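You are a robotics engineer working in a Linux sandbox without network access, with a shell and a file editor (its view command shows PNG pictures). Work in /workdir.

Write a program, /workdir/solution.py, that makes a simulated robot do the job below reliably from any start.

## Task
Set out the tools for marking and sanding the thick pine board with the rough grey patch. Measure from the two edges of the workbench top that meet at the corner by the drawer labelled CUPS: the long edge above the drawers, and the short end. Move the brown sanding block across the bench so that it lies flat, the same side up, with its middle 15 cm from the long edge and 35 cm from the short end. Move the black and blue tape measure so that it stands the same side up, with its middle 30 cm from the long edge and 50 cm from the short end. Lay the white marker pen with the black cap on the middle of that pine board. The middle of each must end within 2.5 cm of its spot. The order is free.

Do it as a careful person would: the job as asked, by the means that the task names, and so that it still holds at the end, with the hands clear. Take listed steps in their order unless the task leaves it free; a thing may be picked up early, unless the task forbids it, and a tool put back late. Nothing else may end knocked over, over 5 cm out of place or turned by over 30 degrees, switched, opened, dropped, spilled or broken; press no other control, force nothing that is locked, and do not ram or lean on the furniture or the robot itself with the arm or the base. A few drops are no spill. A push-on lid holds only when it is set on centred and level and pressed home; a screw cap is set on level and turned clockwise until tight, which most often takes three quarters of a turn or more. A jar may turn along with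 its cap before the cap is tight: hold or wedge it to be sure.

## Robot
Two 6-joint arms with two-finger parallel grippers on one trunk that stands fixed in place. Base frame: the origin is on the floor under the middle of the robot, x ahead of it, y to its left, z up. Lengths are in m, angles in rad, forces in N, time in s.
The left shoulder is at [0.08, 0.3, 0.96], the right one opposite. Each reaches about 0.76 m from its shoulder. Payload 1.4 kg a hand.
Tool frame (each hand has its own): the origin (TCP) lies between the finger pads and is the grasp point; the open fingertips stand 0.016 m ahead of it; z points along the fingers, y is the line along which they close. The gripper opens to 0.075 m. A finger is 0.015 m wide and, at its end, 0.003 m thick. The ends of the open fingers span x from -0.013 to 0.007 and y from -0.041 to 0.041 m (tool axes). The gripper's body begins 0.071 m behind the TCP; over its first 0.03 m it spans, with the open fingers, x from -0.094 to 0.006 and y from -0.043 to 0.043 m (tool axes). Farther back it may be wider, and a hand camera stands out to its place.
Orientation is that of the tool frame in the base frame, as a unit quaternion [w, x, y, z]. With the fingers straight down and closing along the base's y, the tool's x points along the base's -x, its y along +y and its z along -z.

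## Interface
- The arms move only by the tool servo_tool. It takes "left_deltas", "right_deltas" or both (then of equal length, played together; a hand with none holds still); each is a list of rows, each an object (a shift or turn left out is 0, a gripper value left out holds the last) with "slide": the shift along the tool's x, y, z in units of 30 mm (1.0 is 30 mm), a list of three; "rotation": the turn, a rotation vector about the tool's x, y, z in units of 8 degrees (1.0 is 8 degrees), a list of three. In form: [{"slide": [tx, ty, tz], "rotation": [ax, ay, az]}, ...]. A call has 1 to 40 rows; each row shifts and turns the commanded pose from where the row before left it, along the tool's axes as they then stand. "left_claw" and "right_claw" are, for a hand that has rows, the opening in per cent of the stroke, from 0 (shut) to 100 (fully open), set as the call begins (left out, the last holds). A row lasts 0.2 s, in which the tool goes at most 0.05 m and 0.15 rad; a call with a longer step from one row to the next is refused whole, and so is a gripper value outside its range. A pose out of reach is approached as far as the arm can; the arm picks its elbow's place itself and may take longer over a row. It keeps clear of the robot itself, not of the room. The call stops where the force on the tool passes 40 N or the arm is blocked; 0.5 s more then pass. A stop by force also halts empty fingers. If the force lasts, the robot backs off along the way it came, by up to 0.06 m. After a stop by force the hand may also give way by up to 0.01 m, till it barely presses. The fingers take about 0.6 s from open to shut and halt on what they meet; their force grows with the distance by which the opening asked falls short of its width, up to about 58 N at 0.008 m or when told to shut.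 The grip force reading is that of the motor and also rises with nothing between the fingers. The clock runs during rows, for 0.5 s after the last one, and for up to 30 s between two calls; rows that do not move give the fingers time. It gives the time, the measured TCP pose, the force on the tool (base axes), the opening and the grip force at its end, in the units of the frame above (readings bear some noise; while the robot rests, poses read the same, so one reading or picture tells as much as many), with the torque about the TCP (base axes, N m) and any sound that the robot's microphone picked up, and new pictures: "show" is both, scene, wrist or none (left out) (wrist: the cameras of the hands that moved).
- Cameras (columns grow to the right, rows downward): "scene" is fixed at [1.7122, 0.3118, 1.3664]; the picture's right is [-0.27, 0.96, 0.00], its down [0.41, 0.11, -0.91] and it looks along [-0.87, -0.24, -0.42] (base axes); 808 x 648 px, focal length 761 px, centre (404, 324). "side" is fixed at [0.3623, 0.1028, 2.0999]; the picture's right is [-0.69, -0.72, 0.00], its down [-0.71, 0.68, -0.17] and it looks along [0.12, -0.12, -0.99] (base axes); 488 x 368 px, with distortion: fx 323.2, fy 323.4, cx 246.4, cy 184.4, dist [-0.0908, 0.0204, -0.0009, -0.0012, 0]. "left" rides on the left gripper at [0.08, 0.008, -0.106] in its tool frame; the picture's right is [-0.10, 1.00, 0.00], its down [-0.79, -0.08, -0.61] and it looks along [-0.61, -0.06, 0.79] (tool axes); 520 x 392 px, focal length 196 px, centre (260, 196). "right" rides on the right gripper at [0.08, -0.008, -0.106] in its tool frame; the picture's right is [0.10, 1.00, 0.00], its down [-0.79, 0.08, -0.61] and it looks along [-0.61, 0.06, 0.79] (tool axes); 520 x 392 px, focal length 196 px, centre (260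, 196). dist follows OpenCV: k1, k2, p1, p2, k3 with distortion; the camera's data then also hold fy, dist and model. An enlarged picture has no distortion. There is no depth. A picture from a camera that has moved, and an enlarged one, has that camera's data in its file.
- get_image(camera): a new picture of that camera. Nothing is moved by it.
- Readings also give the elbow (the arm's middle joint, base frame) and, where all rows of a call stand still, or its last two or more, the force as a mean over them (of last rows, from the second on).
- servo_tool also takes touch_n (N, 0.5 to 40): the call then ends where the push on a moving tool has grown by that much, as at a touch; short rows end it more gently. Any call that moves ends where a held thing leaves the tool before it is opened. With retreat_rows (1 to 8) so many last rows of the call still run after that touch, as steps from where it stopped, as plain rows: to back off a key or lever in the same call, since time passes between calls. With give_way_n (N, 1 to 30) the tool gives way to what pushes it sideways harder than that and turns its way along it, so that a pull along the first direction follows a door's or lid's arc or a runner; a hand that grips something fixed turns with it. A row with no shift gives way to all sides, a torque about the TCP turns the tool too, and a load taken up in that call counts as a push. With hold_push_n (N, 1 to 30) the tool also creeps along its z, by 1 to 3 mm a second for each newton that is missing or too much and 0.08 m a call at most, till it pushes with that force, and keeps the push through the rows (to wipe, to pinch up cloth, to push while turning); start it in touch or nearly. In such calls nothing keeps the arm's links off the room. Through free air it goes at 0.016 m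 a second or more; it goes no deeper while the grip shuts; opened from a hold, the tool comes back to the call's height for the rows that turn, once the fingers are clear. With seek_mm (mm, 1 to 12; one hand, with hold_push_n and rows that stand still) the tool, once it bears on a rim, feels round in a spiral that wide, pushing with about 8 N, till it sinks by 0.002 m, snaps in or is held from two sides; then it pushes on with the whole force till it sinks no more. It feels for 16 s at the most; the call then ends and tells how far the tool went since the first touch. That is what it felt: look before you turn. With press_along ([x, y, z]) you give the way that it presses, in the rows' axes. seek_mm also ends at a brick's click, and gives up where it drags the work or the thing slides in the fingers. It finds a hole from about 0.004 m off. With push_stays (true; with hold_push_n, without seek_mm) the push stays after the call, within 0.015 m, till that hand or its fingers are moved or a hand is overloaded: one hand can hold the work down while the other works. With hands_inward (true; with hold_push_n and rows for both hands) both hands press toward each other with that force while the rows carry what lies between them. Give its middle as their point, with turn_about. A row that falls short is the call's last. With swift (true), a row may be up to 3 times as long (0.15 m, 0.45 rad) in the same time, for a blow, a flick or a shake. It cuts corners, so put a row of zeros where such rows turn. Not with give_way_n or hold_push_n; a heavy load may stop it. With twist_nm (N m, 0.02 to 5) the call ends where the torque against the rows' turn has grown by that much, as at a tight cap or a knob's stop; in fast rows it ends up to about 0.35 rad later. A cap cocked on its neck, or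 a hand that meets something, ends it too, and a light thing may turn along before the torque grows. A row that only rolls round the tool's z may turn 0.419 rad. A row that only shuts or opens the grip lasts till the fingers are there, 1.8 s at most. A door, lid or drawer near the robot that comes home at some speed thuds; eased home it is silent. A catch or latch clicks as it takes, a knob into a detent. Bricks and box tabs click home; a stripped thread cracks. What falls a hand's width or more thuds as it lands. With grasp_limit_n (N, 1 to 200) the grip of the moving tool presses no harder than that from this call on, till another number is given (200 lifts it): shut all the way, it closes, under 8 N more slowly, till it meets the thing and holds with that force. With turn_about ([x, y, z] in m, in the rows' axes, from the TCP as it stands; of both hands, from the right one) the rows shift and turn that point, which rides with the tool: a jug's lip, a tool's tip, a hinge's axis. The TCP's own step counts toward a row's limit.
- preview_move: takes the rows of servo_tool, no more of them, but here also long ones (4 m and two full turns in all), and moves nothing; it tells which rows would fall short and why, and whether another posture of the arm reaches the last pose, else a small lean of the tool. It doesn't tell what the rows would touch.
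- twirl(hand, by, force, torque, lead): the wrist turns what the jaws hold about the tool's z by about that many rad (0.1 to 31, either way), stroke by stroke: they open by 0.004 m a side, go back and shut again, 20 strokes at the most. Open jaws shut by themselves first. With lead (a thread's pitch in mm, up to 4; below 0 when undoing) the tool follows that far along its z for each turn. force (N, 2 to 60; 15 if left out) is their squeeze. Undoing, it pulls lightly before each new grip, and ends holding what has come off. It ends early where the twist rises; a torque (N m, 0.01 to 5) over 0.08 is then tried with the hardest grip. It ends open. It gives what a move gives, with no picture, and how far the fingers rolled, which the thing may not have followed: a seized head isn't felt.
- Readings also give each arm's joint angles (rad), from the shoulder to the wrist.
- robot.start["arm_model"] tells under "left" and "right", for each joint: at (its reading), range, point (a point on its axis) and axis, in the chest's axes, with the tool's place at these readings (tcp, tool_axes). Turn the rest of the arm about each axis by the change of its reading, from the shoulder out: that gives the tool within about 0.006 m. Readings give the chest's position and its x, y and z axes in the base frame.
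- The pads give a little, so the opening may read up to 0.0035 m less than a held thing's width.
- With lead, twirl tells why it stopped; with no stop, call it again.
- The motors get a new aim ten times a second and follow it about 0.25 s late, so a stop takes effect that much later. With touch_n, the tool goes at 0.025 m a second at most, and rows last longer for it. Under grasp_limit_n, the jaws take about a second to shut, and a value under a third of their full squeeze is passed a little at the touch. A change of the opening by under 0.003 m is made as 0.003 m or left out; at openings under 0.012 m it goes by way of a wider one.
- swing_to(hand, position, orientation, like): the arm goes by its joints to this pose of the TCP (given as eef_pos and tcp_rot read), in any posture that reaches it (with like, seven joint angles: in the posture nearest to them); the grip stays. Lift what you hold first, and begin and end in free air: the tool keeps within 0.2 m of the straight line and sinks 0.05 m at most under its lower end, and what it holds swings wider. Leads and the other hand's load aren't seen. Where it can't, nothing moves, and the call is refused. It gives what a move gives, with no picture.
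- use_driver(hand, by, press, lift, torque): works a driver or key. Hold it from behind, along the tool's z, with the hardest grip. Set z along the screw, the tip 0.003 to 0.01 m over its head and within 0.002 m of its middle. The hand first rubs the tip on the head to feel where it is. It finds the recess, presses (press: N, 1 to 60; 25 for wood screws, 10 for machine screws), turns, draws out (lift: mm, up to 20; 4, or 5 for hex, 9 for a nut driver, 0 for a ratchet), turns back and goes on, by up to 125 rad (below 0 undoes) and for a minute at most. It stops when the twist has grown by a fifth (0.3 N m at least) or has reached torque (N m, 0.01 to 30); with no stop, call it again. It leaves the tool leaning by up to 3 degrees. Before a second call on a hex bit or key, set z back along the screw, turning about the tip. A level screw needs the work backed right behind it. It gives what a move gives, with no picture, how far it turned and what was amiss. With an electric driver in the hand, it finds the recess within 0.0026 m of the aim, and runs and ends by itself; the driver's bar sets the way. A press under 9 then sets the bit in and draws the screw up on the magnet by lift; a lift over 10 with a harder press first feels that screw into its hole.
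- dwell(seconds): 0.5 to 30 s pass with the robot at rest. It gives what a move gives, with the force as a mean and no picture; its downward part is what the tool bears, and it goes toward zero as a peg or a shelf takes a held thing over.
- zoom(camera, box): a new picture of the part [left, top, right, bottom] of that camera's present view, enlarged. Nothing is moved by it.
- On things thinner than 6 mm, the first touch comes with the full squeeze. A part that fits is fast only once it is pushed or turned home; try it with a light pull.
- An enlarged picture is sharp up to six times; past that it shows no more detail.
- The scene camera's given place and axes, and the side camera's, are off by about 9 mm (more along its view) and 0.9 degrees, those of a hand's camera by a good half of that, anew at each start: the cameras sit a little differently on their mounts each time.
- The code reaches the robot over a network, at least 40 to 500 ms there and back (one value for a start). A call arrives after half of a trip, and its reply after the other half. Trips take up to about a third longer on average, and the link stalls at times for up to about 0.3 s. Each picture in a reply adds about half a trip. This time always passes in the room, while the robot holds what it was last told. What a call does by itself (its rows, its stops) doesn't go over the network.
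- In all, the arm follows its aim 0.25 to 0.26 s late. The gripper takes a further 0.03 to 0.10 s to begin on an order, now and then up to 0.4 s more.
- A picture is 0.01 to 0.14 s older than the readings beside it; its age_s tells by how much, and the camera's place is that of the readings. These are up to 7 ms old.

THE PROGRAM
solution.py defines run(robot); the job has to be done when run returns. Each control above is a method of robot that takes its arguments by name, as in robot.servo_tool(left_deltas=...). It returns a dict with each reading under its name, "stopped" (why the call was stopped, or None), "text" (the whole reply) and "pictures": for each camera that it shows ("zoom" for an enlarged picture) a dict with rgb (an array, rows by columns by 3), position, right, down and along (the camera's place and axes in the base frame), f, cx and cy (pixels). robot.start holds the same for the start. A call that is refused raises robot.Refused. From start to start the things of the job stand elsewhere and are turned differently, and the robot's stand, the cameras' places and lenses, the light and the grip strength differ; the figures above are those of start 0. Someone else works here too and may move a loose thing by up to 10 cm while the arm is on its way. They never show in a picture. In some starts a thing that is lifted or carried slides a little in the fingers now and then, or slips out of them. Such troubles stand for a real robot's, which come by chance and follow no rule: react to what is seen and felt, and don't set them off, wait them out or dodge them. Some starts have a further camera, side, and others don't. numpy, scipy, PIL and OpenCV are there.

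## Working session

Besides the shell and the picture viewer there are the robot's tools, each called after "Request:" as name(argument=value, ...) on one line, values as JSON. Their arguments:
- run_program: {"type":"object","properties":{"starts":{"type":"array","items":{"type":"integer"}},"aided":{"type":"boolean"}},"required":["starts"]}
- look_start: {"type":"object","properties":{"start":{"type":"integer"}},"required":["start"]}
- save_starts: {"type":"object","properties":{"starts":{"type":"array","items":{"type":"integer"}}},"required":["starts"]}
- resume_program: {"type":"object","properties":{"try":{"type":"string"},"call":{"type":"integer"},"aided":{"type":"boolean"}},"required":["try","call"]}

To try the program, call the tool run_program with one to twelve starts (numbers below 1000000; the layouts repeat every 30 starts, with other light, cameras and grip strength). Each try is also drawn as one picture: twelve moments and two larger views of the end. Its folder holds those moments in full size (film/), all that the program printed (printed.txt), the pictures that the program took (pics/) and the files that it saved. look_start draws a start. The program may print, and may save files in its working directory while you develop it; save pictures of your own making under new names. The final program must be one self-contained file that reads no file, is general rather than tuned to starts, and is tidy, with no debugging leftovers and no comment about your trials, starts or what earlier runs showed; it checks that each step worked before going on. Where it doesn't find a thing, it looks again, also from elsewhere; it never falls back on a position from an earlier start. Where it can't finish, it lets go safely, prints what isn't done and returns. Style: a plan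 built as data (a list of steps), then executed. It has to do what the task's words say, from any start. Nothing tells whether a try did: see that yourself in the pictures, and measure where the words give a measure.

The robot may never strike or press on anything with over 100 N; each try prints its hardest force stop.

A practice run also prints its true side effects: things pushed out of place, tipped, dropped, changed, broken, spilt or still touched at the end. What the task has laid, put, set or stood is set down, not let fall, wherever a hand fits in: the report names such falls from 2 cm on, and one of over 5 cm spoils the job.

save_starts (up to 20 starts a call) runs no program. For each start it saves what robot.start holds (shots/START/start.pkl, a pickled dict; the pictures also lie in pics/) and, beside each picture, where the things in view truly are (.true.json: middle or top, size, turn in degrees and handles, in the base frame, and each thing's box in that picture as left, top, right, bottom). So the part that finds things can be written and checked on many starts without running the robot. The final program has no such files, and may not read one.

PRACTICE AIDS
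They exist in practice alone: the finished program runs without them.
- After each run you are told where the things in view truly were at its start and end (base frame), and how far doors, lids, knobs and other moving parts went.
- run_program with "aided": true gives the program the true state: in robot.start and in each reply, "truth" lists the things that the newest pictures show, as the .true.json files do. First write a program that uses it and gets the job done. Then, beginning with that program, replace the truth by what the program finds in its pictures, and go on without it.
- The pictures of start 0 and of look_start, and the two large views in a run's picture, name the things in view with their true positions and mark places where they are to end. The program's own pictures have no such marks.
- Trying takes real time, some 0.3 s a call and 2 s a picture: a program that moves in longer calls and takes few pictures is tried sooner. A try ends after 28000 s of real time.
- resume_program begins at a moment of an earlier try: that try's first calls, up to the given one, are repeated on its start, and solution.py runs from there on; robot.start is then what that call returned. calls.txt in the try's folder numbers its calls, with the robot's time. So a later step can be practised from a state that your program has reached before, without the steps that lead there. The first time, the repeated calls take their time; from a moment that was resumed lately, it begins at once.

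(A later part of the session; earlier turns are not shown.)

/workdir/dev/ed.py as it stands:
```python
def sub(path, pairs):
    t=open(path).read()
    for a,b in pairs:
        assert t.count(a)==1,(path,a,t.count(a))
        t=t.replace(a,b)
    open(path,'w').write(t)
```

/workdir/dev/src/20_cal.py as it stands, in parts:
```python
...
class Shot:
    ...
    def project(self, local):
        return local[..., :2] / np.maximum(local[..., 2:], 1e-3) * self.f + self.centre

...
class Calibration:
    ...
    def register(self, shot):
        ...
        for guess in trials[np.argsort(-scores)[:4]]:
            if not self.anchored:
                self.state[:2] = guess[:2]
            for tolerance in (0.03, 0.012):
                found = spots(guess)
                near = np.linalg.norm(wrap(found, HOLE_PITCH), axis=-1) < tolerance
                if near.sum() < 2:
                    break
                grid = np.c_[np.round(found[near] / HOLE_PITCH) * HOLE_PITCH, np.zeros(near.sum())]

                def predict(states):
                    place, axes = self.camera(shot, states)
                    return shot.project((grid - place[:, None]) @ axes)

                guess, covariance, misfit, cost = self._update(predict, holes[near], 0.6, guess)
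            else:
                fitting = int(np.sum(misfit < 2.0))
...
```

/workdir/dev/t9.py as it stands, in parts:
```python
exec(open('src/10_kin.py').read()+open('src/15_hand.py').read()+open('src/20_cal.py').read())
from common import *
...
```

```bash
cd /workdir/dev; cat src/50_plan.py
```

```text
# ----------------------------------------------------------------------------------------------
# Planning: which hand takes which thing how, along which route, and in which order.
# ----------------------------------------------------------------------------------------------
READY = 0.085   # the hand comes in and backs out this far along its fingers
LIFT = 0.016    # a carried thing keeps this far above what it passes
LEAST_REACH, EASY_REACH = 0.005, 0.025
MARGINS = (0.01, 0.005, 0.0)  # room to leave beside other things; less only where nothing else goes
EASY_COST = 4.0  # a single move that costs more is weighed against two moves


@dataclass
class Grasp:
    """The pose of a tool in the frame of the thing that it takes: one, or many in arrays."""
    hand: str
    place: np.ndarray
    axes: np.ndarray

    def __getitem__(self, index):
        return Grasp(self.hand, self.place[index], self.axes[index])

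    def on(self, pose, back=0.0):
        spin = turn(2, pose[..., 3])
        axes = spin @ self.axes
        return pose[..., :3] + apply(spin, self.place) - back * axes[..., 2], axes


@dataclass
class Move:
    """One hand takes a thing at `start` with `grasp`, and brings it to `end`, held as `hold`."""
    kind: Kind
    grasp: Grasp
    hold: Grasp
    start: np.ndarray
    end: np.ndarray
    route: np.ndarray
    cost: float
    dragged: bool = False


def lowest_tip(axes):
    """The lowest corner of the shut fingertips, from the TCP."""
    corners = box_corners((-0.012, -0.003, 0.016), (0.006, 0.003, 0.016)) @ transposed(axes)
    return corners[np.arange(len(axes)), corners[..., 2].argmin(-1)]


def pinches(kind, hand):
    """The ways to take a thing across its width, the holds to set it down with, and their costs."""
    lean, tilt, offset, height, short = np.array(list(itertools.product(
        np.radians(np.arange(0, 64, 3)), np.radians(kind.tilts), kind.grip_offsets, kind.tip_heights,
        kind.shortfalls))).T
    grasp, hold = (Grasp(hand, np.c_[-before, 0 * before, height - lowest_tip(axes)[:, 2]], axes) for before, axes
                   in ((offset, tool_axes(0.0, lean)), (offset + short, tool_axes(0.0, lean + tilt))))
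    costs = (1.5 * (offset / (0.35 * kind.size[0]))**2 + 100 * (height - kind.tip_heights[0])
             + 0.3 * lean**2 + 15 * tilt + 50 * short)
    return grasp, hold, costs


def presses(kind, hand):
    """The ways to lay shut fingertips on top of a thing, with the camera off to one side."""
    heading, lean, roll, offset = np.array(list(itertools.product(
        np.radians(np.arange(-40, 41, 10)), np.radians(np.arange(40, 69, 4)),
        np.radians([-90, -75, -60, 60, 75, 90]), kind.size[0] * np.array([0.15, 0.3])))).T
    axes = tool_axes(heading, lean, roll)
    place = np.c_[-offset, 0 * offset, 0 * offset + kind.size[2]] - lowest_tip(axes)
    return Grasp(hand, place, axes), lean**2 + heading**2 + 20 * offset


def total_cost(moves):
    return sum(move.cost + 2.0 for move in moves) if moves is not None else np.inf


class Planner:
    """Plans moves around the clutter, and steers clear of the grasps that have failed."""

    def __init__(self, calibration, bench, failed, margin=MARGINS[0]):
        self.calibration, self.clutter, self.corner = calibration, bench.clutter, bench.corner
        self.failed, self.margin = failed, margin

    def hand(self, hand, opening):
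        return hand_points(opening, self.calibration.mounts[hand])

    def reach(self, hand, place, axes):
        return self.calibration.joints(hand, place, axes)[1]

    def strain(self, grasps, poses, terrain, opening=STROKE):
        """The cost of each grasp at each pose: endless where it is out of reach or meets something."""
        place, axes = grasps.on(poses[:, None])
        stops = place, place + LIFT * UP, place - READY * axes[..., 2]
        reach = np.min([self.reach(grasps.hand, stop, axes) for stop in stops], 0)
        good = reach > LEAST_REACH
        place, axes = place[good], axes[good]
        hand = self.hand(grasps.hand, opening)
        body = hand[:, 2] < -0.02
        points = place[:, None] + hand @ transposed(axes)
        sweep = [points - back * axes[:, None, :, 2] for back in np.linspace(0, READY, 4)]
        gap = np.min([terrain.gap(points[:, body]) for points in sweep], 0)
        tips = np.min([terrain.gap(points[:, ~body]) for points in sweep], 0)
        room = np.linalg.norm((sweep[-1] - self.calibration.base(grasps.hand))[..., :2], axis=-1).min(-1)
        costs = 4 * np.maximum(1 - reach[good] / EASY_REACH, 0)**2 + 3 * np.maximum(1 - gap / 0.02, 0)**2
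        for failed_hand, failed_place, failed_axes in self.failed:
            apart = np.linalg.norm(place - failed_place, axis=-1) / 0.03
            apart += np.linalg.norm(axes - failed_axes, axis=(1, 2)) / 0.3
            costs += (failed_hand == grasps.hand) * 2 * np.maximum(1 - apart, 0)
        strain = np.full(reach.shape, np.inf)
        strain[good] = np.where((gap > 0.003) & (tips > -0.001) & (room > 0.1), costs, np.inf)
        return strain

    def route(self, kind, hold, start, end, terrain):
        """The lowest and shortest carry between two poses, and its cost."""
        way = np.r_[end[:3] - start[:3], wrap(end[3] - start[3])]
        share = np.linspace(0, 1, 25)[:, None]
        points = np.vstack([kind.footprint(0.015), hold.place + self.hand(hold.hand, kind.size[1]) @ hold.axes.T])
        points = points[points[:, 2] < 0.1]
        least = max(start[2], end[2])
        aside = np.arange(-3, 4) * 0.035
        detours = np.array(list(itertools.product(aside, aside, [0], way[3] * np.array([-0.25, 0, 0.25]))))
        for bends in (np.zeros((1, 4)), detours):
            routes = start + share * way + 4 * share * (1 - share) * bends[:, None]
            routes[..., 2] = 0
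            floor = np.maximum(-terrain.gap(posed(routes, points)).min(-1), least)
            routes[..., 2] = floor[:, None] + LIFT
            reach = self.reach(hold.hand, *hold.on(routes)).min(-1)
            costs = (100 * (floor - least) + 8 * np.linalg.norm(bends[:, :2], axis=1)
                     + 4 * np.maximum(1 - reach / (2 * LEAST_REACH), 0)**2)
            over_edge = routes[..., 0].min(-1) < min(start[0] - 0.005, self.corner[0] + 0.05)
            costs[(reach < LEAST_REACH) | over_edge] = np.inf
            if costs.min() < 0.2:
                break
        return routes[costs.argmin()], costs.min()

    def carry(self, kind, pose, ends, terrain):
        """The best move that lifts a thing and sets it down in one of several poses, or None."""
        twists = np.radians(np.tile(kind.twists, 2))
        starts = pose + np.outer(twists + np.repeat([0, np.pi], len(kind.twists)), [0, 0, 0, 1])
        turning = np.abs(wrap(ends[None, :, 3] - starts[:, None, 3]))
        options = []
        for hand in HANDS:
            grasps, holds, costs = pinches(kind, hand)
            taking = self.strain(grasps, starts, terrain) + 6 * np.abs(twists)[:, None] + costs
            usable = np.isfinite(taking).any(0)
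            grasps, holds = grasps[usable], holds[usable]
            costs = taking[:, None, usable] + self.strain(holds, ends, terrain) + 0.5 * turning[..., None]
            for start, end, index in zip(*np.unravel_index(np.argsort(costs, axis=None)[:8], costs.shape)):
                options.append(Move(kind, grasps[index], holds[index], starts[start], ends[end], None,
                                    costs[start, end, index]))
        best, least = None, np.inf
        for move in sorted(options, key=lambda option: option.cost):
            if move.cost < least - 0.5:
                route, cost = self.route(kind, move.hold, move.start, move.end, terrain)
                if move.cost + cost < least:
                    best, least = replace(move, route=route, cost=move.cost + cost), move.cost + cost
        return best

    def drag(self, kind, pose, spot, terrain):
        """The best move that draws a flat thing to a spot with the fingertips on its top, or None."""
        start = np.r_[pose[:3], wrap(pose[3], np.pi)]
        route = np.linspace(start, np.r_[spot, start[3]], 8)
        if terrain.gap(posed(route, kind.footprint())).min() < -0.001:
            return None
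        moves = []
        for hand in HANDS:
            grasps, costs = presses(kind, hand)
            costs = costs + self.strain(grasps, route[[0, -1]], terrain, 0.0).max(0) + EASY_COST
            grasp = grasps[costs.argmin()]
            moves.append(Move(kind, grasp, grasp, start, route[-1], route, costs.min(), dragged=True))
        return min((move for move in moves if np.isfinite(move.cost)), key=lambda move: move.cost, default=None)

    def poses_at(self, kind, spot, terrain):
        """The poses in which a thing has room at a spot."""
        poses = np.array([[*spot, yaw] for yaw in np.radians(np.arange(0, 360, 15))])
        return poses[terrain.gap(posed(poses, kind.footprint())) > -0.001]

    def aside(self, kind, pose, terrain):
        """Moves that bring a thing a little way toward the robot or to one side."""
        for distance, angle in itertools.product((0.07, 0.13), np.radians([180, 145, 215, 100, 260])):
            spot = np.r_[pose[:2] + distance * np.array([np.cos(angle), np.sin(angle)]), 0.0]
            if 0.08 < spot[0] - self.corner[0] < 0.42 and spot[1] < self.corner[1] - 0.08:
                move = self.carry(kind, pose, self.poses_at(kind, spot, terrain), terrain)
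                if kind == BLOCK and abs(angle - np.pi) < 1 and (move is None or move.cost > EASY_COST):
                    move = min(move, self.drag(kind, pose, spot, terrain), key=lambda m: total_cost(m and [m]))
                if move:
                    yield move

    def terrain_for(self, kind, things):
        """What a thing, and the hand that moves it, have to keep clear of."""
        terrain = self.clutter.with_things(without(things, kind, BOARD), self.margin)
        return terrain.with_things(only(things, BOARD), 0.0)

    def transfer(self, kind, things, goal):
        """The one or two moves that bring a thing to its goal, or None."""
        terrain = self.terrain_for(kind, things)
        ends = self.poses_at(kind, goal, terrain)
        direct = self.carry(kind, things[kind], ends, terrain)
        options = [direct and [direct]]
        if len(ends) and (direct is None or direct.cost > EASY_COST):
            for first in self.aside(kind, things[kind], terrain):
                second = self.carry(kind, first.end, ends, terrain)
                options.append(second and [first, second])
        return min(options, key=total_cost)

    def in_best_order(self, things, goals):
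        """The moves for as many goals as can be met, and the number of those that are left."""
        best = [], len(goals)
        for kind in goals:
            moves = self.transfer(kind, things, goals[kind])
            if moves:
                later, left = self.in_best_order({**things, kind: moves[-1].end}, without(goals, kind))
                best = min(best, (moves + later, left), key=lambda plan: (plan[1], total_cost(plan[0])))
                if not left and total_cost(best[0]) < (2.0 + EASY_COST / 2) * len(goals):
                    break
        return best

    def moves(self, things, goals):
        """The moves for the goals; where things are in each other's way, one is first put aside."""
        moves, left = self.in_best_order(things, goals)
        if left and not moves:
            for kind in without(things, BOARD):
                for first in self.aside(kind, things[kind], self.terrain_for(kind, things)):
                    later, still_left = self.in_best_order({**things, kind: first.end}, goals)
                    if still_left < left:
                        return [first] + later
        return moves

    def way(self, hand, start, end, things):
        """Joint angles by which to go from `start` to `end` with the hand clear of everything."""
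        terrain, hand_shape = self.clutter.with_things(things, 0.025), self.hand(hand, STROKE)

        def gaps(stops):
            q = np.vstack([np.linspace(a, b, 15) for a, b in zip(stops, stops[1:])])
            place, axes = self.calibration.tool(hand, q)
            return terrain.gap(place[:, None] + hand_shape @ transposed(axes))

        raised = np.array([0, -0.2, 0, 0, 0, 0])
        ways = [[start, *via, end] for via in ([], [(start + end) / 2 + raised], [start + raised, end + raised],
                                               [start + 2 * raised, end + 2 * raised])]
        enough = min(0.05, gaps(ways[0])[[0, -1]].min() - 0.005)
        return max(ways, key=lambda stops: min(gaps(stops).min(), enough))[1:]
```

```bash
cd /workdir/dev; cat src/60_job.py; cat devtail.py; cat res.py
```

```text
# ----------------------------------------------------------------------------------------------
# The job.
# ----------------------------------------------------------------------------------------------
FROM_CORNER = {BLOCK: (0.15, -0.35), TAPE: (0.30, -0.50)}  # from the long edge, from the short end
ALLOWED = 0.025      # how far from its spot a thing may end
GOOD_ENOUGH = 0.015  # a thing that is seen farther off than this is moved again
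ARRIVED = 0.012      # how near the hand has to come to its place on a thing
GRIP_FORCE = 35
ROUNDS = 12          # of looking, planning and acting, at the most
CARRYING = ("glance", "approach", "take", "carry", "set_down", "leave")
DRAGGING = ("glance", "approach", "press", "draw", "leave")


class Trouble(Exception):
    """A step has not worked out; the bench has to be looked at anew."""


def require(condition, complaint):
    if not condition:
        raise Trouble(complaint)


@dataclass
class Step:
    """One line of the plan: the name of a method of Job, and the move that it is part of."""
    action: str
    move: Move


class Job:
    """Looks, plans, and carries out the steps of a plan."""

    def __init__(self, robot):
        self.calibration = Calibration(robot.start)
        self.arms = {hand: Arm(robot, hand, self.calibration) for hand in HANDS}
        self.bench = Bench(self.calibration)
        self.failed = []        # grasps that have not worked
        self.busy = None        # the move for which a hand is down among the things
        self.free_trail = 0.0   # how far the empty hand sank below its command

    def planner(self, margin=MARGINS[0]):
        return Planner(self.calibration, self.bench, self.failed, margin)

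    def goals(self):
        """The spots of the things that have been found."""
        things = self.bench.things
        goals = {kind: np.r_[self.bench.corner + offset, 0.0]
                 for kind, offset in FROM_CORNER.items() if kind in things}
        if BOARD in things and MARKER in things:
            goals[MARKER] = np.r_[things[BOARD][:2], BOARD.size[2]]
        return goals

    def undone(self, tolerance):
        """The things that are not known to be at their spots."""
        goals = self.goals()
        return [kind for kind in MOVED
                if kind not in goals or np.linalg.norm(self.bench.things[kind][:3] - goals[kind]) > tolerance]

    def plan(self):
        """The list of steps for what is not in its place yet."""
        goals = {kind: self.goals()[kind] for kind in self.undone(GOOD_ENOUGH) if kind in self.goals()}
        for margin in MARGINS:
            moves = self.planner(margin).moves(self.bench.things, goals)
            steps = [Step(action, move) for move in moves for action in (DRAGGING if move.dragged else CARRYING)]
            if steps:
                return steps[1:]  # the bench has just been looked over, so the first glance is left out
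        return []

    # Getting about and looking.

    def travel(self, hand, q):
        arm = self.arms[hand]
        for stop in self.planner().way(hand, arm.joints, q, self.bench.things):
            require(arm.swing(stop), f"the {hand} arm was stopped on its way")

    def park(self, hand):
        if np.abs(self.arms[hand].joints - posture(hand, *PARKED)).max() > 0.1:
            self.travel(hand, posture(hand, *PARKED))

    def clear_hands(self):
        """Have both hands empty and well above the bench."""
        if self.busy:
            self.let_go(self.busy)
            self.busy = None
        for arm in self.arms.values():
            place, axes = arm.pose
            if place[2] < 0.1:
                arm.slide(np.r_[place[:2], 0.125], axes, step=0.025)

    def view(self, hand):
        return self.bench.view(self.arms[hand].shoot())

    def height_above_floor(self, kind, point):
        return self.planner(0.0).terrain_for(kind, self.bench.things).gap(point[None])

    def survey(self, views):
        """Look over the bench with both hands' cameras. Tells whether everything was found."""
        shots = []
        for hand in HANDS:
            self.park(OTHER[hand])
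            for view in views:
                self.travel(hand, posture(hand, *view))
                shots.append(self.arms[hand].shoot())
        self.park(HANDS[-1])
        return self.bench.survey(shots)

    def look_and_plan(self):
        """The steps that are left. Where something is missing or has no way, it looks from elsewhere too."""
        for views in (VIEWS, OTHER_VIEWS):
            if self.survey(views):
                plan = self.plan()
                if plan or not self.undone(GOOD_ENOUGH):
                    return plan
        return self.plan()

    # The steps of a plan and their checks.

    def follow_thing(self, move):
        """Look at the thing from close by, and shift the move's start to where it is."""
        pose = self.bench.check(move.kind, self.view(move.grasp.hand))
        require(pose is not None, f"the {move.kind.name} is no longer where it was")
        shift = pose - self.bench.things[move.kind]
        self.bench.things[move.kind], move.start = pose, move.start + shift

    def check_grip(self, move):
        width = self.arms[move.grasp.hand].opening
        require(-0.008 < width - move.kind.size[1] < 0.012, f"the {move.kind.name} is not in the fingers")

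    def glance(self, move):
        """Make sure from above that everything is where the plan takes it to be."""
        hand = move.grasp.hand
        self.park(OTHER[hand])
        self.travel(hand, posture(hand, *VIEWS[0]))
        view = self.view(hand)
        for kind in self.bench.things:
            require(not self.bench.gone(kind, view), f"the {kind.name} is not where it should be")

    def approach(self, move):
        """Bring the open hand to just short of the thing, steering by its camera."""
        hand, arm = move.grasp.hand, self.arms[move.grasp.hand]
        self.travel(hand, self.calibration.joints(hand, *move.grasp.on(move.start, READY))[0])
        self.busy = move
        self.follow_thing(move)
        for back in (READY, READY / 2):
            require(arm.settle(*move.grasp.on(move.start, back)), f"the {hand} hand was held up")
        self.follow_thing(move)
        arm.settle(*move.grasp.on(move.start, READY / 2))

    def take(self, move):
        """Close the fingers on the thing, and note where they have got it."""
        arm = self.arms[move.grasp.hand]
        place, axes = move.grasp.on(move.start)
        if self.height_above_floor(move.kind, place + lowest_tip(axes[None])[0]) < 0.002:
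            arm.touch_down(place, axes)
        else:
            arm.settle(place, axes)
        require(np.linalg.norm(arm.pose[0] - place) < ARRIVED,
                f"the fingers did not get round the {move.kind.name}")
        self.free_trail = arm.trail[2]
        arm.grip(0.0, grasp_limit_n=GRIP_FORCE)
        self.check_grip(move)
        taken = arm.pose[0] - place
        move.hold = replace(move.hold, place=move.hold.place + turn(2, move.start[3]).T @ taken * [1, 0, 1])

    def carry(self, move):
        """Lift the thing a little and bring it over its spot, making sure of the grip on the way."""
        arm = self.arms[move.grasp.hand]
        shift = np.r_[move.start[:2] - move.route[0, :2], 0, 0]
        route = move.route + np.outer(np.linspace(1, 0, len(move.route)), shift)
        easing = 0.0
        for leg in [route[:1], *np.array_split(route[1:], 4)]:
            places, axes = move.hold.on(leg)
            height = arm.pose[0][2]
            through = arm.trace(places, axes, 0.012, arm.trail - easing * UP)
            if through and arm.pose[0][2] < places[-1, 2] - 0.006:
                through = arm.slide(places[-1], axes[-1])
            self.check_grip(move)
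            require(through, f"the carrying of the {move.kind.name} was stopped")
            # The friction that holds a rising arm back lets go once it moves on.
            easing = 0.003 if arm.pose[0][2] > height + 0.005 else 0.0
        self.bench.things[move.kind] = route[-1]

    def set_down(self, move):
        """Lower the thing until it is borne, and open the fingers. If its board has gone, take it back."""
        arm = self.arms[move.grasp.hand]
        if move.end[2] > 0 and self.bench.gone(BOARD, self.view(move.grasp.hand)):
            self.carry(replace(move, start=move.end, route=move.route[::-1]))
            raise Trouble(f"the {BOARD.name} is no longer where it was")
        arm.touch_down(*move.hold.on(move.end), bearing=self.free_trail)
        arm.grip(STROKE)
        require(arm.opening > STROKE - 0.005, f"the fingers have not let go of the {move.kind.name}")

    def press(self, move):
        """Lay the shut fingertips on top of a thing that lies too far off to be gripped."""
        arm = self.arms[move.grasp.hand]
        place, axes = move.grasp.on(move.start)
        arm.grip(0.0, grasp_limit_n=GRIP_FORCE)
        arm.touch_down(place, axes)
        require(np.linalg.norm(arm.pose[0] - place) < ARRIVED, f"the fingers did not meet the {move.kind.name}")

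    def draw(self, move):
        """Draw the thing nearer under the fingertips."""
        arm = self.arms[move.grasp.hand]
        place, axes = move.grasp.on(move.end)
        trail = arm.trail - 0.012 * UP
        arm.slide(*arm.pose, 0.005, trail)
        require(arm.slide(place, axes, 0.006, trail), f"the drawing of the {move.kind.name} was stopped")
        arm.slide(arm.pose[0] + LIFT * UP, axes, trail=0.0)

    def leave(self, move):
        """Back the hand out, and see that the thing is where it was put."""
        arm = self.arms[move.grasp.hand]
        place, axes = arm.pose
        arm.slide(place - READY * axes[:, 2], axes, trail=0.0)
        if move.dragged:
            arm.grip(STROKE)
        self.busy = None
        self.bench.things[move.kind] = move.end
        require(self.bench.check(move.kind, self.view(move.grasp.hand)) is not None,
                f"the {move.kind.name} is not where it was put")

    def let_go(self, move):
        """Give up a move: put down what the hand may still hold, and back out."""
        self.failed.append((move.grasp.hand, *move.grasp.on(move.start)))
        arm = self.arms[move.grasp.hand]
        place, axes = arm.pose
        if 0.005 < arm.opening < STROKE - 0.005:
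            drop = self.height_above_floor(move.kind, place) - move.hold.place[2]
            arm.touch_down(place - drop * UP, axes, bearing=self.free_trail)
            arm.grip(STROKE)
        place, axes = arm.pose
        clear = move.grasp.on(move.start, READY)[0][2]
        arm.slide(place + axes[:, 2] * max(clear - place[2], 0) / axes[2, 2], axes, trail=0.0)
        arm.grip(STROKE)


def run(robot):
    job = Job(robot)
    for rounds_left in reversed(range(ROUNDS)):
        try:
            job.clear_hands()
            plan = job.look_and_plan()
            if not plan or not rounds_left:
                break
            for step in plan:
                getattr(job, step.action)(step.move)
        except (Trouble, robot.Refused) as trouble:
            print(f"Looking again: {trouble}.")
    for kind in job.undone(ALLOWED):
        print(f"Not done: the {kind.name} is not in its place.")


import pickle, functools, traceback, time as _time
_LINES=[]
def LOG(*a): _LINES.append(' '.join(str(x) for x in a))
np.set_printoptions(precision=1,suppress=True,linewidth=200)
class Recorder:
    def __init__(s, robot):
        s._r=robot; s.start=robot.start; s.Refused=robot.Refused; s.log=[('start',{},robot.start,'')]; s.truth={}; s.tag=''; s._see(robot.start)
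    def _see(s,r):
        for t in r.get('truth') or []: s.truth[t['name']]=t
    def __getattr__(s,name):
        f=getattr(s._r,name)
        def call(**kw):
            r=f(**kw); s.log.append((name,{k:v for k,v in kw.items() if 'deltas' not in k},r,s.tag)); s._see(r)
            if r.get('stopped') or 'out of reach' in r.get('text',''): LOG('   !!',len(s.log)-1,r.get('stopped') or [l for l in r['text'].split('\n') if 'out of reach' in l])
            return r
        return call
def show(m):
    g=m.grasp; return '%s%s c%.1f L%.0f o%.0f z%.0f y%.0f>%.0f h%.0f'%(m.kind.name[:2],'~' if m.dragged else '',m.cost,np.degrees(np.arccos(-g.axes[2,2])),-g.place[0]*1000,g.place[2]*1000,np.degrees(wrap(m.start[3])),np.degrees(wrap(m.end[3])),m.route[0,2]*1000)+g.hand[0].upper()
def _wrap(cls,name,before=None,after=None):
    f=getattr(cls,name)
    def g(self,*a,**k):
        if before: before(self,*a,**k)
        r=f(self,*a,**k)
        if after: after(self,r,*a,**k)
        return r
    setattr(cls,name,g)
def _slid(arm,r,places,axes,*a,**k):
    p,R=arm.pose; LOG('     #%d err'%(len(arm.robot.log)-1),(p-places[-1])*1000,np.degrees(Rotation.from_matrix(R@axes[-1].T).as_rotvec()),'z %.1f'%(p[2]*1000),'trail',arm.trail*1000,'F',np.array(arm.reply[arm.hand+'_wrist_force']),'open %.1f'%(arm.opening*1000))
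_wrap(Arm,'trace',after=_slid)
_wrap(Arm,'grip',after=lambda arm,r,*a,**k: LOG('     grip %.1f %.0fN z %.1f'%(arm.opening*1000,arm.reply[arm.hand+'_grip_force'],arm.pose[0][2]*1000)))
def _begin(name):
    def f(job,move=None):
        r=job.arms['left'].robot; r.tag=(name,move.kind.name if move else None); LOG(name,show(move) if move and name=='approach' else '','#%d'%len(r.log))
    return f
def _end(job,res,move):
    r=job.arms['left'].robot
    if r.truth and 'side' in r.start['pictures']:
        r.get_image(camera='side'); t=r.truth[move.kind.name]; LOG('   true',(np.array(t['centre'])-_origin(job.bench)-np.r_[move.end[:2],0])*1000,t['yaw'],t['tilt'])
def _origin(b):
    e=_R[0].truth['workbench end']['top']; return np.r_[np.array([e[0]-0.49,e[1]+0.21])-b.corner,0.9]
_wrap(Job,'glance',before=_begin('glance'))
for _n in ('approach','take','carry','set_down','press','draw','leave'): _wrap(Job,_n,before=_begin(_n),after=_end)
def _sv(job,views): r=job.arms['left'].robot; r.tag=('survey',None); LOG('survey',' #%d'%len(r.log),'OTHER' if views is not VIEWS else '')
def _sv_end(job,res,views):
    r=job.arms['left'].robot; b=job.bench
    LOG('   found',res,*[k.name[:2]+str(np.r_[(p[:2]-b.corner)*1000,p[2]*1000,np.degrees(wrap(p[3]))].round()) for k,p in b.things.items()])
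    if r.truth:
        if 'side' in r.start['pictures']: r.get_image(camera='side')
        r.get_image(camera='scene')
        if b.things: LOG('   seen-true',*[k.name[:2]+str(((p[:2]+_origin(b)[:2]-r.truth[k.name]['centre'][:2])*1000).round()) for k,p in b.things.items()])
_wrap(Job,'survey',before=_sv,after=_sv_end)
_wrap(Job,'let_go',before=lambda job,m: LOG('let_go'))
_wrap(Calibration,'register',after=lambda c,r,s: _H.append(r))
_H=[]; _R=[]; _refine=refine
def refine(kind,pose,views,others,trust=0.0):
    p,f=_refine(kind,pose,views,others,trust)
    if trust: LOG('   check',kind.name[:2],'holes',_H[-1],'fit %.2f'%f,np.r_[(turn(2,pose[3]).T@(p-pose)[:3])[:2]*1000,np.degrees(p[3]-pose[3])])
    elif len(views)>1: LOG('   cand',kind.name[:2],'fit %.2f'%f,_H[-len(views):] if kind==BOARD else '')
    return p,f
_run=run
def run(robot):
    robot=Recorder(robot); _R.append(robot); t0=_time.process_time()
    try: _run(robot)
    except Exception: LOG(traceback.format_exc()); print(traceback.format_exc()[-600:])
    LOG('cpu',_time.process_time()-t0)
    open('log.txt','w').write('\n'.join(_LINES)+'\n'); pickle.dump(robot.log,open('log.pkl','wb'))
import sys,glob,re,numpy as np,pickle
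for d in sorted(glob.glob(f'/workdir/runs/{sys.argv[1]}_start*'),key=lambda d:int(d.split('start')[-1])):
    t=open(d+'/log.txt').read(); pr=open(d+'/printed.txt').read().strip().replace('\n',' ')
    fits=[float(x) for x in re.findall(r'check .. holes \d+ fit (\S+)',t)]
    print(d.split('start')[-1],'|'.join(' '.join(np.array(l[9:].split(' #')[0].split())[[0,2,-1]]) for l in t.split('\n') if l.startswith('approach')),'surveys',len(re.findall(r'^survey',t,re.M)),'other',t.count('OTHER'),'!!',t.count('!!'),'fit',sorted(fits)[:2],pr.replace('Looking again: ','')[:300])
```

```bash
cd /workdir/dev; python - <<'E'
from ed import sub
sub('src/20_cal.py',[("                grid = np.c_[np.round(found[near]","                drilled = np.c_[np.round(found[near]"),("shot.project((grid - place[:, None]) @ axes)","shot.project((drilled - place[:, None]) @ axes)")])
E
cat src/*.py devtail.py > ../solution.py; awk 'length>116' src/*.py; grep -n "drilled" ../solution.py
```

```text
425:                drilled = np.c_[np.round(found[near] / HOLE_PITCH) * HOLE_PITCH, np.zeros(near.sum())]
429:                    return shot.project((drilled - place[:, None]) @ axes)
```

Request:
run_program(starts=[328,310,309,300,301,302,303,304,305,306])

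```text
start 328: the program ran to its end; ended at 351 s after 145 calls; force stops 0; side effects: none; picture: runs/015_start328/film.png
truly, at the start (base frame, m): marker pen middle [0.473, -0.173, 0.909], turned 0.0 degrees; pine board middle [0.736, -0.022, 0.909], turned 107.0 degrees; tape measure middle [0.558, 0.152, 0.933], turned -90.0 degrees; workbench top [1.0, -0.37, 0.9], turned -90.0 degrees; sanding block middle [0.833, 0.297, 0.915], turned 0.0 degrees; workbench end top [0.9, 0.45, 0.9], turned -90.0 degrees; kitchen scale tare button middle [0.494, 0.485, 0.919], slid to -0.0 (shut 0.0, open 0.002); cups drawer middle [0.614, 0.334, 0.746], slid to 0.0 (shut 0.0, open 0.33); kitchen scale middle [0.58, 0.54, 0.909], turned -90.0 degrees; tools drawer middle [0.614, -0.456, 0.746], slid to 0.0 (shut 0.0, open 0.33); tape drawer middle [0.614, -0.061, 0.746], slid to 0.0 (shut 0.0, open 0.33)
truly, at the end (base frame, m): marker pen middle [0.727, -0.025, 0.928], turned 14.0 degrees; pine board middle [0.736, -0.022, 0.909], turned 107.0 degrees; tape measure middle [0.718, 0.155, 0.933], turned -15.0 degrees; workbench top [1.0, -0.37, 0.9], turned -90.0 degrees; sanding block middle [0.572, 0.308, 0.915], turned 0.0 degrees; workbench end top [0.9, 0.45, 0.9], turned -90.0 degrees; kitchen scale tare button middle [0.494, 0.485, 0.919], slid to -0.0 (shut 0.0, open 0.002); kitchen scale middle [0.58, 0.54, 0.909], turned -90.0 degrees
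truly, parts that move: kitchen scale tare button slides from 0 (shut) to 2 (open) mm: -0 at the start, -0 to -0 on the way, -0 at the end; cups drawer slides from 0 (shut) to 330 (open) mm: 0 at the start, 0 to 0 on the way, 0 at the end; tools drawer slides from 0 (shut) to 330 (open) mm: 0 at the start, 0 to 0 on the way, 0 at the end; tape drawer slides from 0 (shut) to 330 (open) mm: 0 at the start, 0 to 0 on the way, 0 at the end; dial turns from 0 (shut) to 355 (open) degrees: 0 at the start, 0 to 0 on the way, 0 at the end

start 310: the program ran to its end; ended at 225 s after 121 calls; force stops 0; side effects: none; picture: runs/015_start310/film.png
truly, at the start (base frame, m): marker pen middle [0.537, -0.202, 0.909], turned 0.0 degrees; pine board middle [0.712, -0.105, 0.909], turned -76.0 degrees; tape measure middle [0.553, 0.025, 0.933], turned -90.0 degrees; workbench top [0.95, -0.47, 0.9], turned -90.0 degrees; sanding block middle [0.618, 0.192, 0.915], turned 0.0 degrees; workbench end top [0.85, 0.35, 0.9], turned -90.0 degrees; kitchen scale tare button middle [0.444, 0.385, 0.919], slid to -0.0 (shut 0.0, open 0.002); kitchen scale middle [0.53, 0.44, 0.909], turned -90.0 degrees; cups drawer middle [0.564, 0.234, 0.746], slid to 0.0 (shut 0.0, open 0.33); tape drawer middle [0.564, -0.161, 0.746], slid to 0.0 (shut 0.0, open 0.33); tools drawer middle [0.564, -0.556, 0.746], slid to 0.0 (shut 0.0, open 0.33)
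truly, at the end (base frame, m): marker pen middle [0.702, -0.11, 0.928], turned 14.0 degrees; pine board middle [0.712, -0.105, 0.909], turned -76.0 degrees; tape measure middle [0.665, 0.059, 0.933], turned -32.0 degrees; workbench top [0.95, -0.47, 0.9], turned -90.0 degrees; sanding block middle [0.514, 0.209, 0.915], turned 0.0 degrees; workbench end top [0.85, 0.35, 0.9], turned -90.0 degrees; kitchen scale tare button middle [0.444, 0.385, 0.919], slid to -0.0 (shut 0.0, open 0.002); kitchen scale middle [0.53, 0.44, 0.909], turned -90.0 degrees; tools drawer middle [0.564, -0.556, 0.746], slid to 0.0 (shut 0.0, open 0.33)
truly, parts that move: kitchen scale tare button slides from 0 (shut) to 2 (open) mm: -0 at the start, -0 to -0 on the way, -0 at the end; cups drawer slides from 0 (shut) to 330 (open) mm: 0 at the start, 0 to 0 on the way, 0 at the end; tape drawer slides from 0 (shut) to 330 (open) mm: 0 at the start, 0 to 0 on the way, 0 at the end; tools drawer slides from 0 (shut) to 330 (open) mm: 0 at the start, 0 to 0 on the way, 0 at the end; dial turns from 0 (shut) to 355 (open) degrees: 0 at the start, 0 to 0 on the way, 0 at the end

start 309: the program ran to its end; ended at 274 s after 140 calls; force stops 0; side effects: none; picture: runs/015_start309/film.png
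truly, at the start (base frame, m): marker pen middle [0.465, -0.169, 0.909], turned 0.0 degrees; pine board middle [0.72, -0.316, 0.909], turned -74.0 degrees; tape measure middle [0.499, -0.043, 0.933], turned -90.0 degrees; workbench top [0.95, -0.62, 0.9], turned -90.0 degrees; sanding block middle [0.762, 0.007, 0.915], turned 0.0 degrees; workbench end top [0.85, 0.2, 0.9], turned -90.0 degrees; kitchen scale tare button middle [0.444, 0.235, 0.919], slid to -0.0 (shut 0.0, open 0.002); kitchen scale middle [0.53, 0.29, 0.909], turned -90.0 degrees; tape drawer middle [0.564, -0.311, 0.746], slid to 0.0 (shut 0.0, open 0.33); cups drawer middle [0.564, 0.084, 0.746], slid to 0.0 (shut 0.0, open 0.33); kitchen timer middle [0.73, 0.34, 0.917], turned -75.0 degrees; dial middle [0.73, 0.34, 0.948], turned to 0.0 degrees (shut 0.0, open 355.0)
truly, at the end (base frame, m): marker pen middle [0.717, -0.318, 0.928], turned 0.0 degrees; pine board middle [0.72, -0.318, 0.909], turned -74.0 degrees; tape measure middle [0.661, -0.091, 0.933], turned -135.0 degrees; workbench top [0.95, -0.62, 0.9], turned -90.0 degrees; sanding block middle [0.514, 0.055, 0.915], turned -4.0 degrees; workbench end top [0.85, 0.2, 0.9], turned -90.0 degrees; kitchen scale tare button middle [0.444, 0.235, 0.919], slid to -0.0 (shut 0.0, open 0.002); kitchen scale middle [0.53, 0.29, 0.909], turned -90.0 degrees
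truly, parts that move: kitchen scale tare button slides from 0 (shut) to 2 (open) mm: -0 at the start, -0 to -0 on the way, -0 at the end; tape drawer slides from 0 (shut) to 330 (open) mm: 0 at the start, 0 to 0 on the way, 0 at the end; cups drawer slides from 0 (shut) to 330 (open) mm: 0 at the start, 0 to 0 on the way, 0 at the end; dial turns from 0 (shut) to 355 (open) degrees: 0 at the start, 0 to 0 on the way, 0 at the end

start 300: the program ran to its end; ended at 234 s after 120 calls; force stops 0; side effects: none; picture: runs/015_start300/film.png
truly, at the start (base frame, m): marker pen middle [0.377, -0.264, 0.909], turned 0.0 degrees; pine board middle [0.641, -0.332, 0.909], turned -124.0 degrees; tape measure middle [0.474, 0.034, 0.933], turned -90.0 degrees; workbench top [0.9, -0.52, 0.9], turned -90.0 degrees; sanding block middle [0.534, 0.125, 0.915], turned 0.0 degrees; workbench end top [0.8, 0.3, 0.9], turned -90.0 degrees; kitchen scale tare button middle [0.394, 0.335, 0.919], slid to -0.0 (shut 0.0, open 0.002); kitchen scale middle [0.48, 0.39, 0.909], turned -90.0 degrees; cups drawer middle [0.514, 0.184, 0.746], slid to 0.0 (shut 0.0, open 0.33); dial middle [0.68, 0.44, 0.948], turned to 0.0 degrees (shut 0.0, open 355.0); kitchen timer middle [0.68, 0.44, 0.917], turned -75.0 degrees; tools drawer middle [0.514, -0.606, 0.746], slid to 0.0 (shut 0.0, open 0.33)
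truly, at the end (base frame, m): marker pen middle [0.644, -0.335, 0.928], turned 0.0 degrees; pine board middle [0.641, -0.332, 0.909], turned -124.0 degrees; tape measure middle [0.612, 0.006, 0.933], turned -119.0 degrees; workbench top [0.9, -0.52, 0.9], turned -90.0 degrees; sanding block middle [0.463, 0.157, 0.915], turned 0.0 degrees; workbench end top [0.8, 0.3, 0.9], turned -90.0 degrees; kitchen scale tare button middle [0.394, 0.335, 0.919], slid to -0.0 (shut 0.0, open 0.002); kitchen scale middle [0.48, 0.39, 0.909], turned -90.0 degrees; dial middle [0.68, 0.44, 0.948], turned to 0.0 degrees (shut 0.0, open 355.0); kitchen timer middle [0.68, 0.44, 0.917], turned -75.0 degrees; tools drawer middle [0.514, -0.606, 0.746], slid to 0.0 (shut 0.0, open 0.33)
truly, parts that move: kitchen scale tare button slides from 0 (shut) to 2 (open) mm: -0 at the start, -0 to -0 on the way, -0 at the end; cups drawer slides from 0 (shut) to 330 (open) mm: 0 at the start, 0 to 0 on the way, 0 at the end; dial turns from 0 (shut) to 355 (open) degrees: 0 at the start, 0 to 0 on the way, 0 at the end; tools drawer slides from 0 (shut) to 330 (open) mm: 0 at the start, 0 to 0 on the way, 0 at the end; tape drawer slides from 0 (shut) to 330 (open) mm: 0 at the start, 0 to 0 on the way, 0 at the end

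start 301: the program ran to its end; ended at 292 s after 147 calls; force stops 0; side effects: none; picture: runs/015_start301/film.png
truly, at the start (base frame, m): marker pen middle [0.385, -0.197, 0.909], turned 0.0 degrees; pine board middle [0.618, -0.251, 0.909], turned -32.0 degrees; tape measure middle [0.462, 0.133, 0.933], turned -90.0 degrees; workbench top [0.9, -0.47, 0.9], turned -90.0 degrees; sanding block middle [0.661, 0.17, 0.915], turned 0.0 degrees; workbench end top [0.8, 0.35, 0.9], turned -90.0 degrees; kitchen scale middle [0.48, 0.44, 0.909], turned -90.0 degrees; cups drawer middle [0.514, 0.234, 0.746], slid to 0.0 (shut 0.0, open 0.33); tools drawer middle [0.514, -0.556, 0.746], slid to 0.0 (shut 0.0, open 0.33); dial middle [0.68, 0.49, 0.948], turned to 0.0 degrees (shut 0.0, open 355.0); kitchen timer middle [0.68, 0.49, 0.917], turned -75.0 degrees
truly, at the end (base frame, m): marker pen middle [0.618, -0.252, 0.927], turned 0.0 degrees; pine board middle [0.618, -0.252, 0.909], turned -32.0 degrees; tape measure middle [0.604, 0.05, 0.933], turned -134.0 degrees; workbench top [0.9, -0.47, 0.9], turned -90.0 degrees; sanding block middle [0.466, 0.205, 0.915], turned 0.0 degrees; workbench end top [0.8, 0.35, 0.9], turned -90.0 degrees; kitchen scale tare button middle [0.394, 0.385, 0.919], slid to -0.0 (shut 0.0, open 0.002); kitchen scale middle [0.48, 0.44, 0.909], turned -90.0 degrees; tools drawer middle [0.514, -0.556, 0.746], slid to 0.0 (shut 0.0, open 0.33); dial middle [0.68, 0.49, 0.948], turned to 0.0 degrees (shut 0.0, open 355.0); kitchen timer middle [0.68, 0.49, 0.917], turned -75.0 degrees
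truly, parts that move: cups drawer slides from 0 (shut) to 330 (open) mm: 0 at the start, 0 to 0 on the way, 0 at the end; tools drawer slides from 0 (shut) to 330 (open) mm: 0 at the start, 0 to 0 on the way, 0 at the end; dial turns from 0 (shut) to 355 (open) degrees: 0 at the start, 0 to 0 on the way, 0 at the end; kitchen scale tare button slides from 0 (shut) to 2 (open) mm: -0 at the start, -0 to -0 on the way, -0 at the end; tape drawer slides from 0 (shut) to 330 (open) mm: 0 at the start, 0 to 0 on the way, 0 at the end
Looking again: the marker pen is no longer where it was.

start 302: the program ran to its end; ended at 237 s after 113 calls; force stops 0; side effects: none; picture: runs/015_start302/film.png
truly, at the start (base frame, m): marker pen middle [0.418, -0.228, 0.909], turned 0.0 degrees; pine board middle [0.64, -0.244, 0.909], turned -167.0 degrees; tape measure middle [0.535, 0.034, 0.933], turned -90.0 degrees; workbench top [0.9, -0.47, 0.9], turned -90.0 degrees; sanding block middle [0.623, 0.222, 0.915], turned 0.0 degrees; workbench end top [0.8, 0.35, 0.9], turned -90.0 degrees; kitchen scale middle [0.48, 0.44, 0.909], turned -90.0 degrees; cups drawer middle [0.514, 0.234, 0.746], slid to 0.0 (shut 0.0, open 0.33); tools drawer middle [0.514, -0.556, 0.746], slid to 0.0 (shut 0.0, open 0.33); dial middle [0.68, 0.49, 0.948], turned to 0.0 degrees (shut 0.0, open 355.0); kitchen timer middle [0.68, 0.49, 0.917], turned -75.0 degrees
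truly, at the end (base frame, m): marker pen middle [0.641, -0.247, 0.928], turned 0.0 degrees; pine board middle [0.64, -0.245, 0.909], turned -167.0 degrees; tape measure middle [0.615, 0.052, 0.933], turned -62.0 degrees; workbench top [0.9, -0.47, 0.9], turned -90.0 degrees; sanding block middle [0.462, 0.205, 0.915], turned 0.0 degrees; workbench end top [0.8, 0.35, 0.9], turned -90.0 degrees; kitchen scale tare button middle [0.394, 0.385, 0.919], slid to -0.0 (shut 0.0, open 0.002); kitchen scale middle [0.48, 0.44, 0.909], turned -90.0 degrees; dial middle [0.68, 0.49, 0.948], turned to 0.0 degrees (shut 0.0, open 355.0); tools drawer middle [0.514, -0.556, 0.746], slid to 0.0 (shut 0.0, open 0.33); kitchen timer middle [0.68, 0.49, 0.917], turned -75.0 degrees
truly, parts that move: cups drawer slides from 0 (shut) to 330 (open) mm: 0 at the start, 0 to 0 on the way, 0 at the end; tools drawer slides from 0 (shut) to 330 (open) mm: 0 at the start, 0 to 0 on the way, 0 at the end; dial turns from 0 (shut) to 355 (open) degrees: 0 at the start, 0 to 0 on the way, 0 at the end; kitchen scale tare button slides from 0 (shut) to 2 (open) mm: -0 at the start, -0 to -0 on the way, -0 at the end; tape drawer slides from 0 (shut) to 330 (open) mm: 0 at the start, 0 to 0 on the way, 0 at the end

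start 303: the program ran to its end; ended at 279 s after 139 calls; force stops 0; side effects: none; picture: runs/015_start303/film.png
truly, at the start (base frame, m): marker pen middle [0.506, -0.231, 0.909], turned 0.0 degrees; pine board middle [0.611, -0.367, 0.909], turned -174.0 degrees; tape measure middle [0.472, -0.1, 0.933], turned -90.0 degrees; workbench top [0.9, -0.52, 0.9], turned -90.0 degrees; sanding block middle [0.65, 0.163, 0.915], turned 0.0 degrees; workbench end top [0.8, 0.3, 0.9], turned -90.0 degrees; kitchen scale tare button middle [0.394, 0.335, 0.919], slid to -0.0 (shut 0.0, open 0.002); kitchen scale middle [0.48, 0.39, 0.909], turned -90.0 degrees; cups drawer middle [0.514, 0.184, 0.746], slid to 0.0 (shut 0.0, open 0.33); dial middle [0.68, 0.44, 0.948], turned to 0.0 degrees (shut 0.0, open 355.0); kitchen timer middle [0.68, 0.44, 0.917], turned -75.0 degrees; tools drawer middle [0.514, -0.606, 0.746], slid to 0.0 (shut 0.0, open 0.33)
truly, at the end (base frame, m): marker pen middle [0.615, -0.371, 0.928], turned 0.0 degrees; pine board middle [0.611, -0.368, 0.909], turned -174.0 degrees; tape measure middle [0.613, 0.0, 0.933], turned -61.0 degrees; workbench top [0.9, -0.52, 0.9], turned -90.0 degrees; sanding block middle [0.463, 0.157, 0.915], turned 0.0 degrees; workbench end top [0.8, 0.3, 0.9], turned -90.0 degrees; kitchen scale tare button middle [0.394, 0.335, 0.919], slid to -0.0 (shut 0.0, open 0.002); kitchen scale middle [0.48, 0.39, 0.909], turned -90.0 degrees; dial middle [0.68, 0.44, 0.948], turned to 0.0 degrees (shut 0.0, open 355.0); kitchen timer middle [0.68, 0.44, 0.917], turned -75.0 degrees; tools drawer middle [0.514, -0.606, 0.746], slid to 0.0 (shut 0.0, open 0.33)
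truly, parts that move: kitchen scale tare button slides from 0 (shut) to 2 (open) mm: -0 at the start, -0 to -0 on the way, -0 at the end; cups drawer slides from 0 (shut) to 330 (open) mm: 0 at the start, 0 to 0 on the way, 0 at the end; dial turns from 0 (shut) to 355 (open) degrees: 0 at the start, 0 to 0 on the way, 0 at the end; tools drawer slides from 0 (shut) to 330 (open) mm: 0 at the start, 0 to 0 on the way, 0 at the end; tape drawer slides from 0 (shut) to 330 (open) mm: 0 at the start, 0 to 0 on the way, 0 at the end
Looking again: the sanding block is no longer where it was.

start 304: the program ran to its end; ended at 288 s after 136 calls; force stops 0; side effects: none; picture: runs/015_start304/film.png
truly, at the start (base frame, m): marker pen middle [0.502, -0.139, 0.909], turned 0.0 degrees; pine board middle [0.665, -0.284, 0.909], turned -165.0 degrees; tape measure middle [0.452, 0.03, 0.933], turned -90.0 degrees; workbench top [0.9, -0.52, 0.9], turned -90.0 degrees; sanding block middle [0.664, 0.213, 0.915], turned 0.0 degrees; workbench end top [0.8, 0.3, 0.9], turned -90.0 degrees; kitchen scale tare button middle [0.394, 0.335, 0.919], slid to -0.0 (shut 0.0, open 0.002); kitchen scale middle [0.48, 0.39, 0.909], turned -90.0 degrees; cups drawer middle [0.514, 0.184, 0.746], slid to 0.0 (shut 0.0, open 0.33); dial middle [0.68, 0.44, 0.948], turned to 0.0 degrees (shut 0.0, open 355.0); kitchen timer middle [0.68, 0.44, 0.917], turned -75.0 degrees; tools drawer middle [0.514, -0.606, 0.746], slid to 0.0 (shut 0.0, open 0.33)
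truly, at the end (base frame, m): marker pen middle [0.669, -0.286, 0.928], turned 0.0 degrees; pine board middle [0.665, -0.285, 0.909], turned -165.0 degrees; tape measure middle [0.618, 0.0, 0.933], turned -44.0 degrees; workbench top [0.9, -0.52, 0.9], turned -90.0 degrees; sanding block middle [0.461, 0.157, 0.915], turned 1.0 degrees; workbench end top [0.8, 0.3, 0.9], turned -90.0 degrees; kitchen scale tare button middle [0.394, 0.335, 0.919], slid to -0.0 (shut 0.0, open 0.002); kitchen scale middle [0.48, 0.39, 0.909], turned -90.0 degrees; dial middle [0.68, 0.44, 0.948], turned to 0.0 degrees (shut 0.0, open 355.0); tools drawer middle [0.514, -0.606, 0.746], slid to 0.0 (shut 0.0, open 0.33); kitchen timer middle [0.68, 0.44, 0.917], turned -75.0 degrees
truly, parts that move: kitchen scale tare button slides from 0 (shut) to 2 (open) mm: -0 at the start, -0 to -0 on the way, -0 at the end; cups drawer slides from 0 (shut) to 330 (open) mm: 0 at the start, 0 to 0 on the way, 0 at the end; dial turns from 0 (shut) to 355 (open) degrees: 0 at the start, 0 to 0 on the way, 0 at the end; tools drawer slides from 0 (shut) to 330 (open) mm: 0 at the start, 0 to 0 on the way, 0 at the end; tape drawer slides from 0 (shut) to 330 (open) mm: 0 at the start, 0 to 0 on the way, 0 at the end
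Looking again: the sanding block is no longer where it was.

start 305: the program ran to its end; ended at 279 s after 142 calls; force stops 0; side effects: none; picture: runs/015_start305/film.png
truly, at the start (base frame, m): marker pen middle [0.414, -0.123, 0.909], turned 0.0 degrees; pine board middle [0.687, -0.147, 0.909], turned 63.0 degrees; tape measure middle [0.531, 0.146, 0.933], turned -90.0 degrees; workbench top [0.95, -0.42, 0.9], turned -90.0 degrees; sanding block middle [0.797, 0.33, 0.915], turned 0.0 degrees; workbench end top [0.85, 0.4, 0.9], turned -90.0 degrees; kitchen scale tare button middle [0.444, 0.435, 0.919], slid to -0.0 (shut 0.0, open 0.002); kitchen scale middle [0.53, 0.49, 0.909], turned -90.0 degrees; cups drawer middle [0.564, 0.284, 0.746], slid to 0.0 (shut 0.0, open 0.33); tape drawer middle [0.564, -0.111, 0.746], slid to 0.0 (shut 0.0, open 0.33); tools drawer middle [0.564, -0.506, 0.746], slid to 0.0 (shut 0.0, open 0.33)
truly, at the end (base frame, m): marker pen middle [0.687, -0.147, 0.928], turned 0.0 degrees; pine board middle [0.687, -0.147, 0.909], turned 63.0 degrees; tape measure middle [0.663, 0.107, 0.933], turned -44.0 degrees; workbench top [0.95, -0.42, 0.9], turned -90.0 degrees; sanding block middle [0.52, 0.257, 0.915], turned -1.0 degrees; workbench end top [0.85, 0.4, 0.9], turned -90.0 degrees; kitchen scale tare button middle [0.444, 0.435, 0.919], slid to -0.0 (shut 0.0, open 0.002); kitchen scale middle [0.53, 0.49, 0.909], turned -90.0 degrees; tools drawer middle [0.564, -0.506, 0.746], slid to 0.0 (shut 0.0, open 0.33)
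truly, parts that move: kitchen scale tare button slides from 0 (shut) to 2 (open) mm: -0 at the start, -0 to -0 on the way, -0 at the end; cups drawer slides from 0 (shut) to 330 (open) mm: 0 at the start, 0 to 0 on the way, 0 at the end; tape drawer slides from 0 (shut) to 330 (open) mm: 0 at the start, 0 to 0 on the way, 0 at the end; tools drawer slides from 0 (shut) to 330 (open) mm: 0 at the start, 0 to 0 on the way, 0 at the end; dial turns from 0 (shut) to 355 (open) degrees: 0 at the start, 0 to 0 on the way, 0 at the end

start 306: the program ran to its end; ended at 265 s after 122 calls; force stops 0; side effects: none; picture: runs/015_start306/film.png
truly, at the start (base frame, m): marker pen middle [0.459, -0.202, 0.909], turned 0.0 degrees; pine board middle [0.686, -0.132, 0.909], turned 168.0 degrees; tape measure middle [0.491, 0.187, 0.933], turned -90.0 degrees; workbench top [0.95, -0.42, 0.9], turned -90.0 degrees; sanding block middle [0.6, 0.232, 0.915], turned 0.0 degrees; workbench end top [0.85, 0.4, 0.9], turned -90.0 degrees; kitchen scale tare button middle [0.444, 0.435, 0.919], slid to -0.0 (shut 0.0, open 0.002); cups drawer middle [0.564, 0.284, 0.746], slid to 0.0 (shut 0.0, open 0.33); kitchen scale middle [0.53, 0.49, 0.909], turned -90.0 degrees; tape drawer middle [0.564, -0.111, 0.746], slid to 0.0 (shut 0.0, open 0.33); tools drawer middle [0.564, -0.506, 0.746], slid to 0.0 (shut 0.0, open 0.33)
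truly, at the end (base frame, m): marker pen middle [0.687, -0.132, 0.928], turned 15.0 degrees; pine board middle [0.686, -0.132, 0.909], turned 168.0 degrees; tape measure middle [0.662, 0.106, 0.933], turned -15.0 degrees; workbench top [0.95, -0.42, 0.9], turned -90.0 degrees; sanding block middle [0.5, 0.258, 0.915], turned 0.0 degrees; workbench end top [0.85, 0.4, 0.9], turned -90.0 degrees; kitchen scale tare button middle [0.444, 0.435, 0.919], slid to -0.0 (shut 0.0, open 0.002); kitchen scale middle [0.53, 0.49, 0.909], turned -90.0 degrees; tools drawer middle [0.564, -0.506, 0.746], slid to 0.0 (shut 0.0, open 0.33)
truly, parts that move: kitchen scale tare button slides from 0 (shut) to 2 (open) mm: -0 at the start, -0 to -0 on the way, -0 at the end; cups drawer slides from 0 (shut) to 330 (open) mm: 0 at the start, 0 to 0 on the way, 0 at the end; tape drawer slides from 0 (shut) to 330 (open) mm: 0 at the start, 0 to 0 on the way, 0 at the end; tools drawer slides from 0 (shut) to 330 (open) mm: 0 at the start, 0 to 0 on the way, 0 at the end; dial turns from 0 (shut) to 355 (open) degrees: 0 at the start, 0 to 0 on the way, 0 at the end
```

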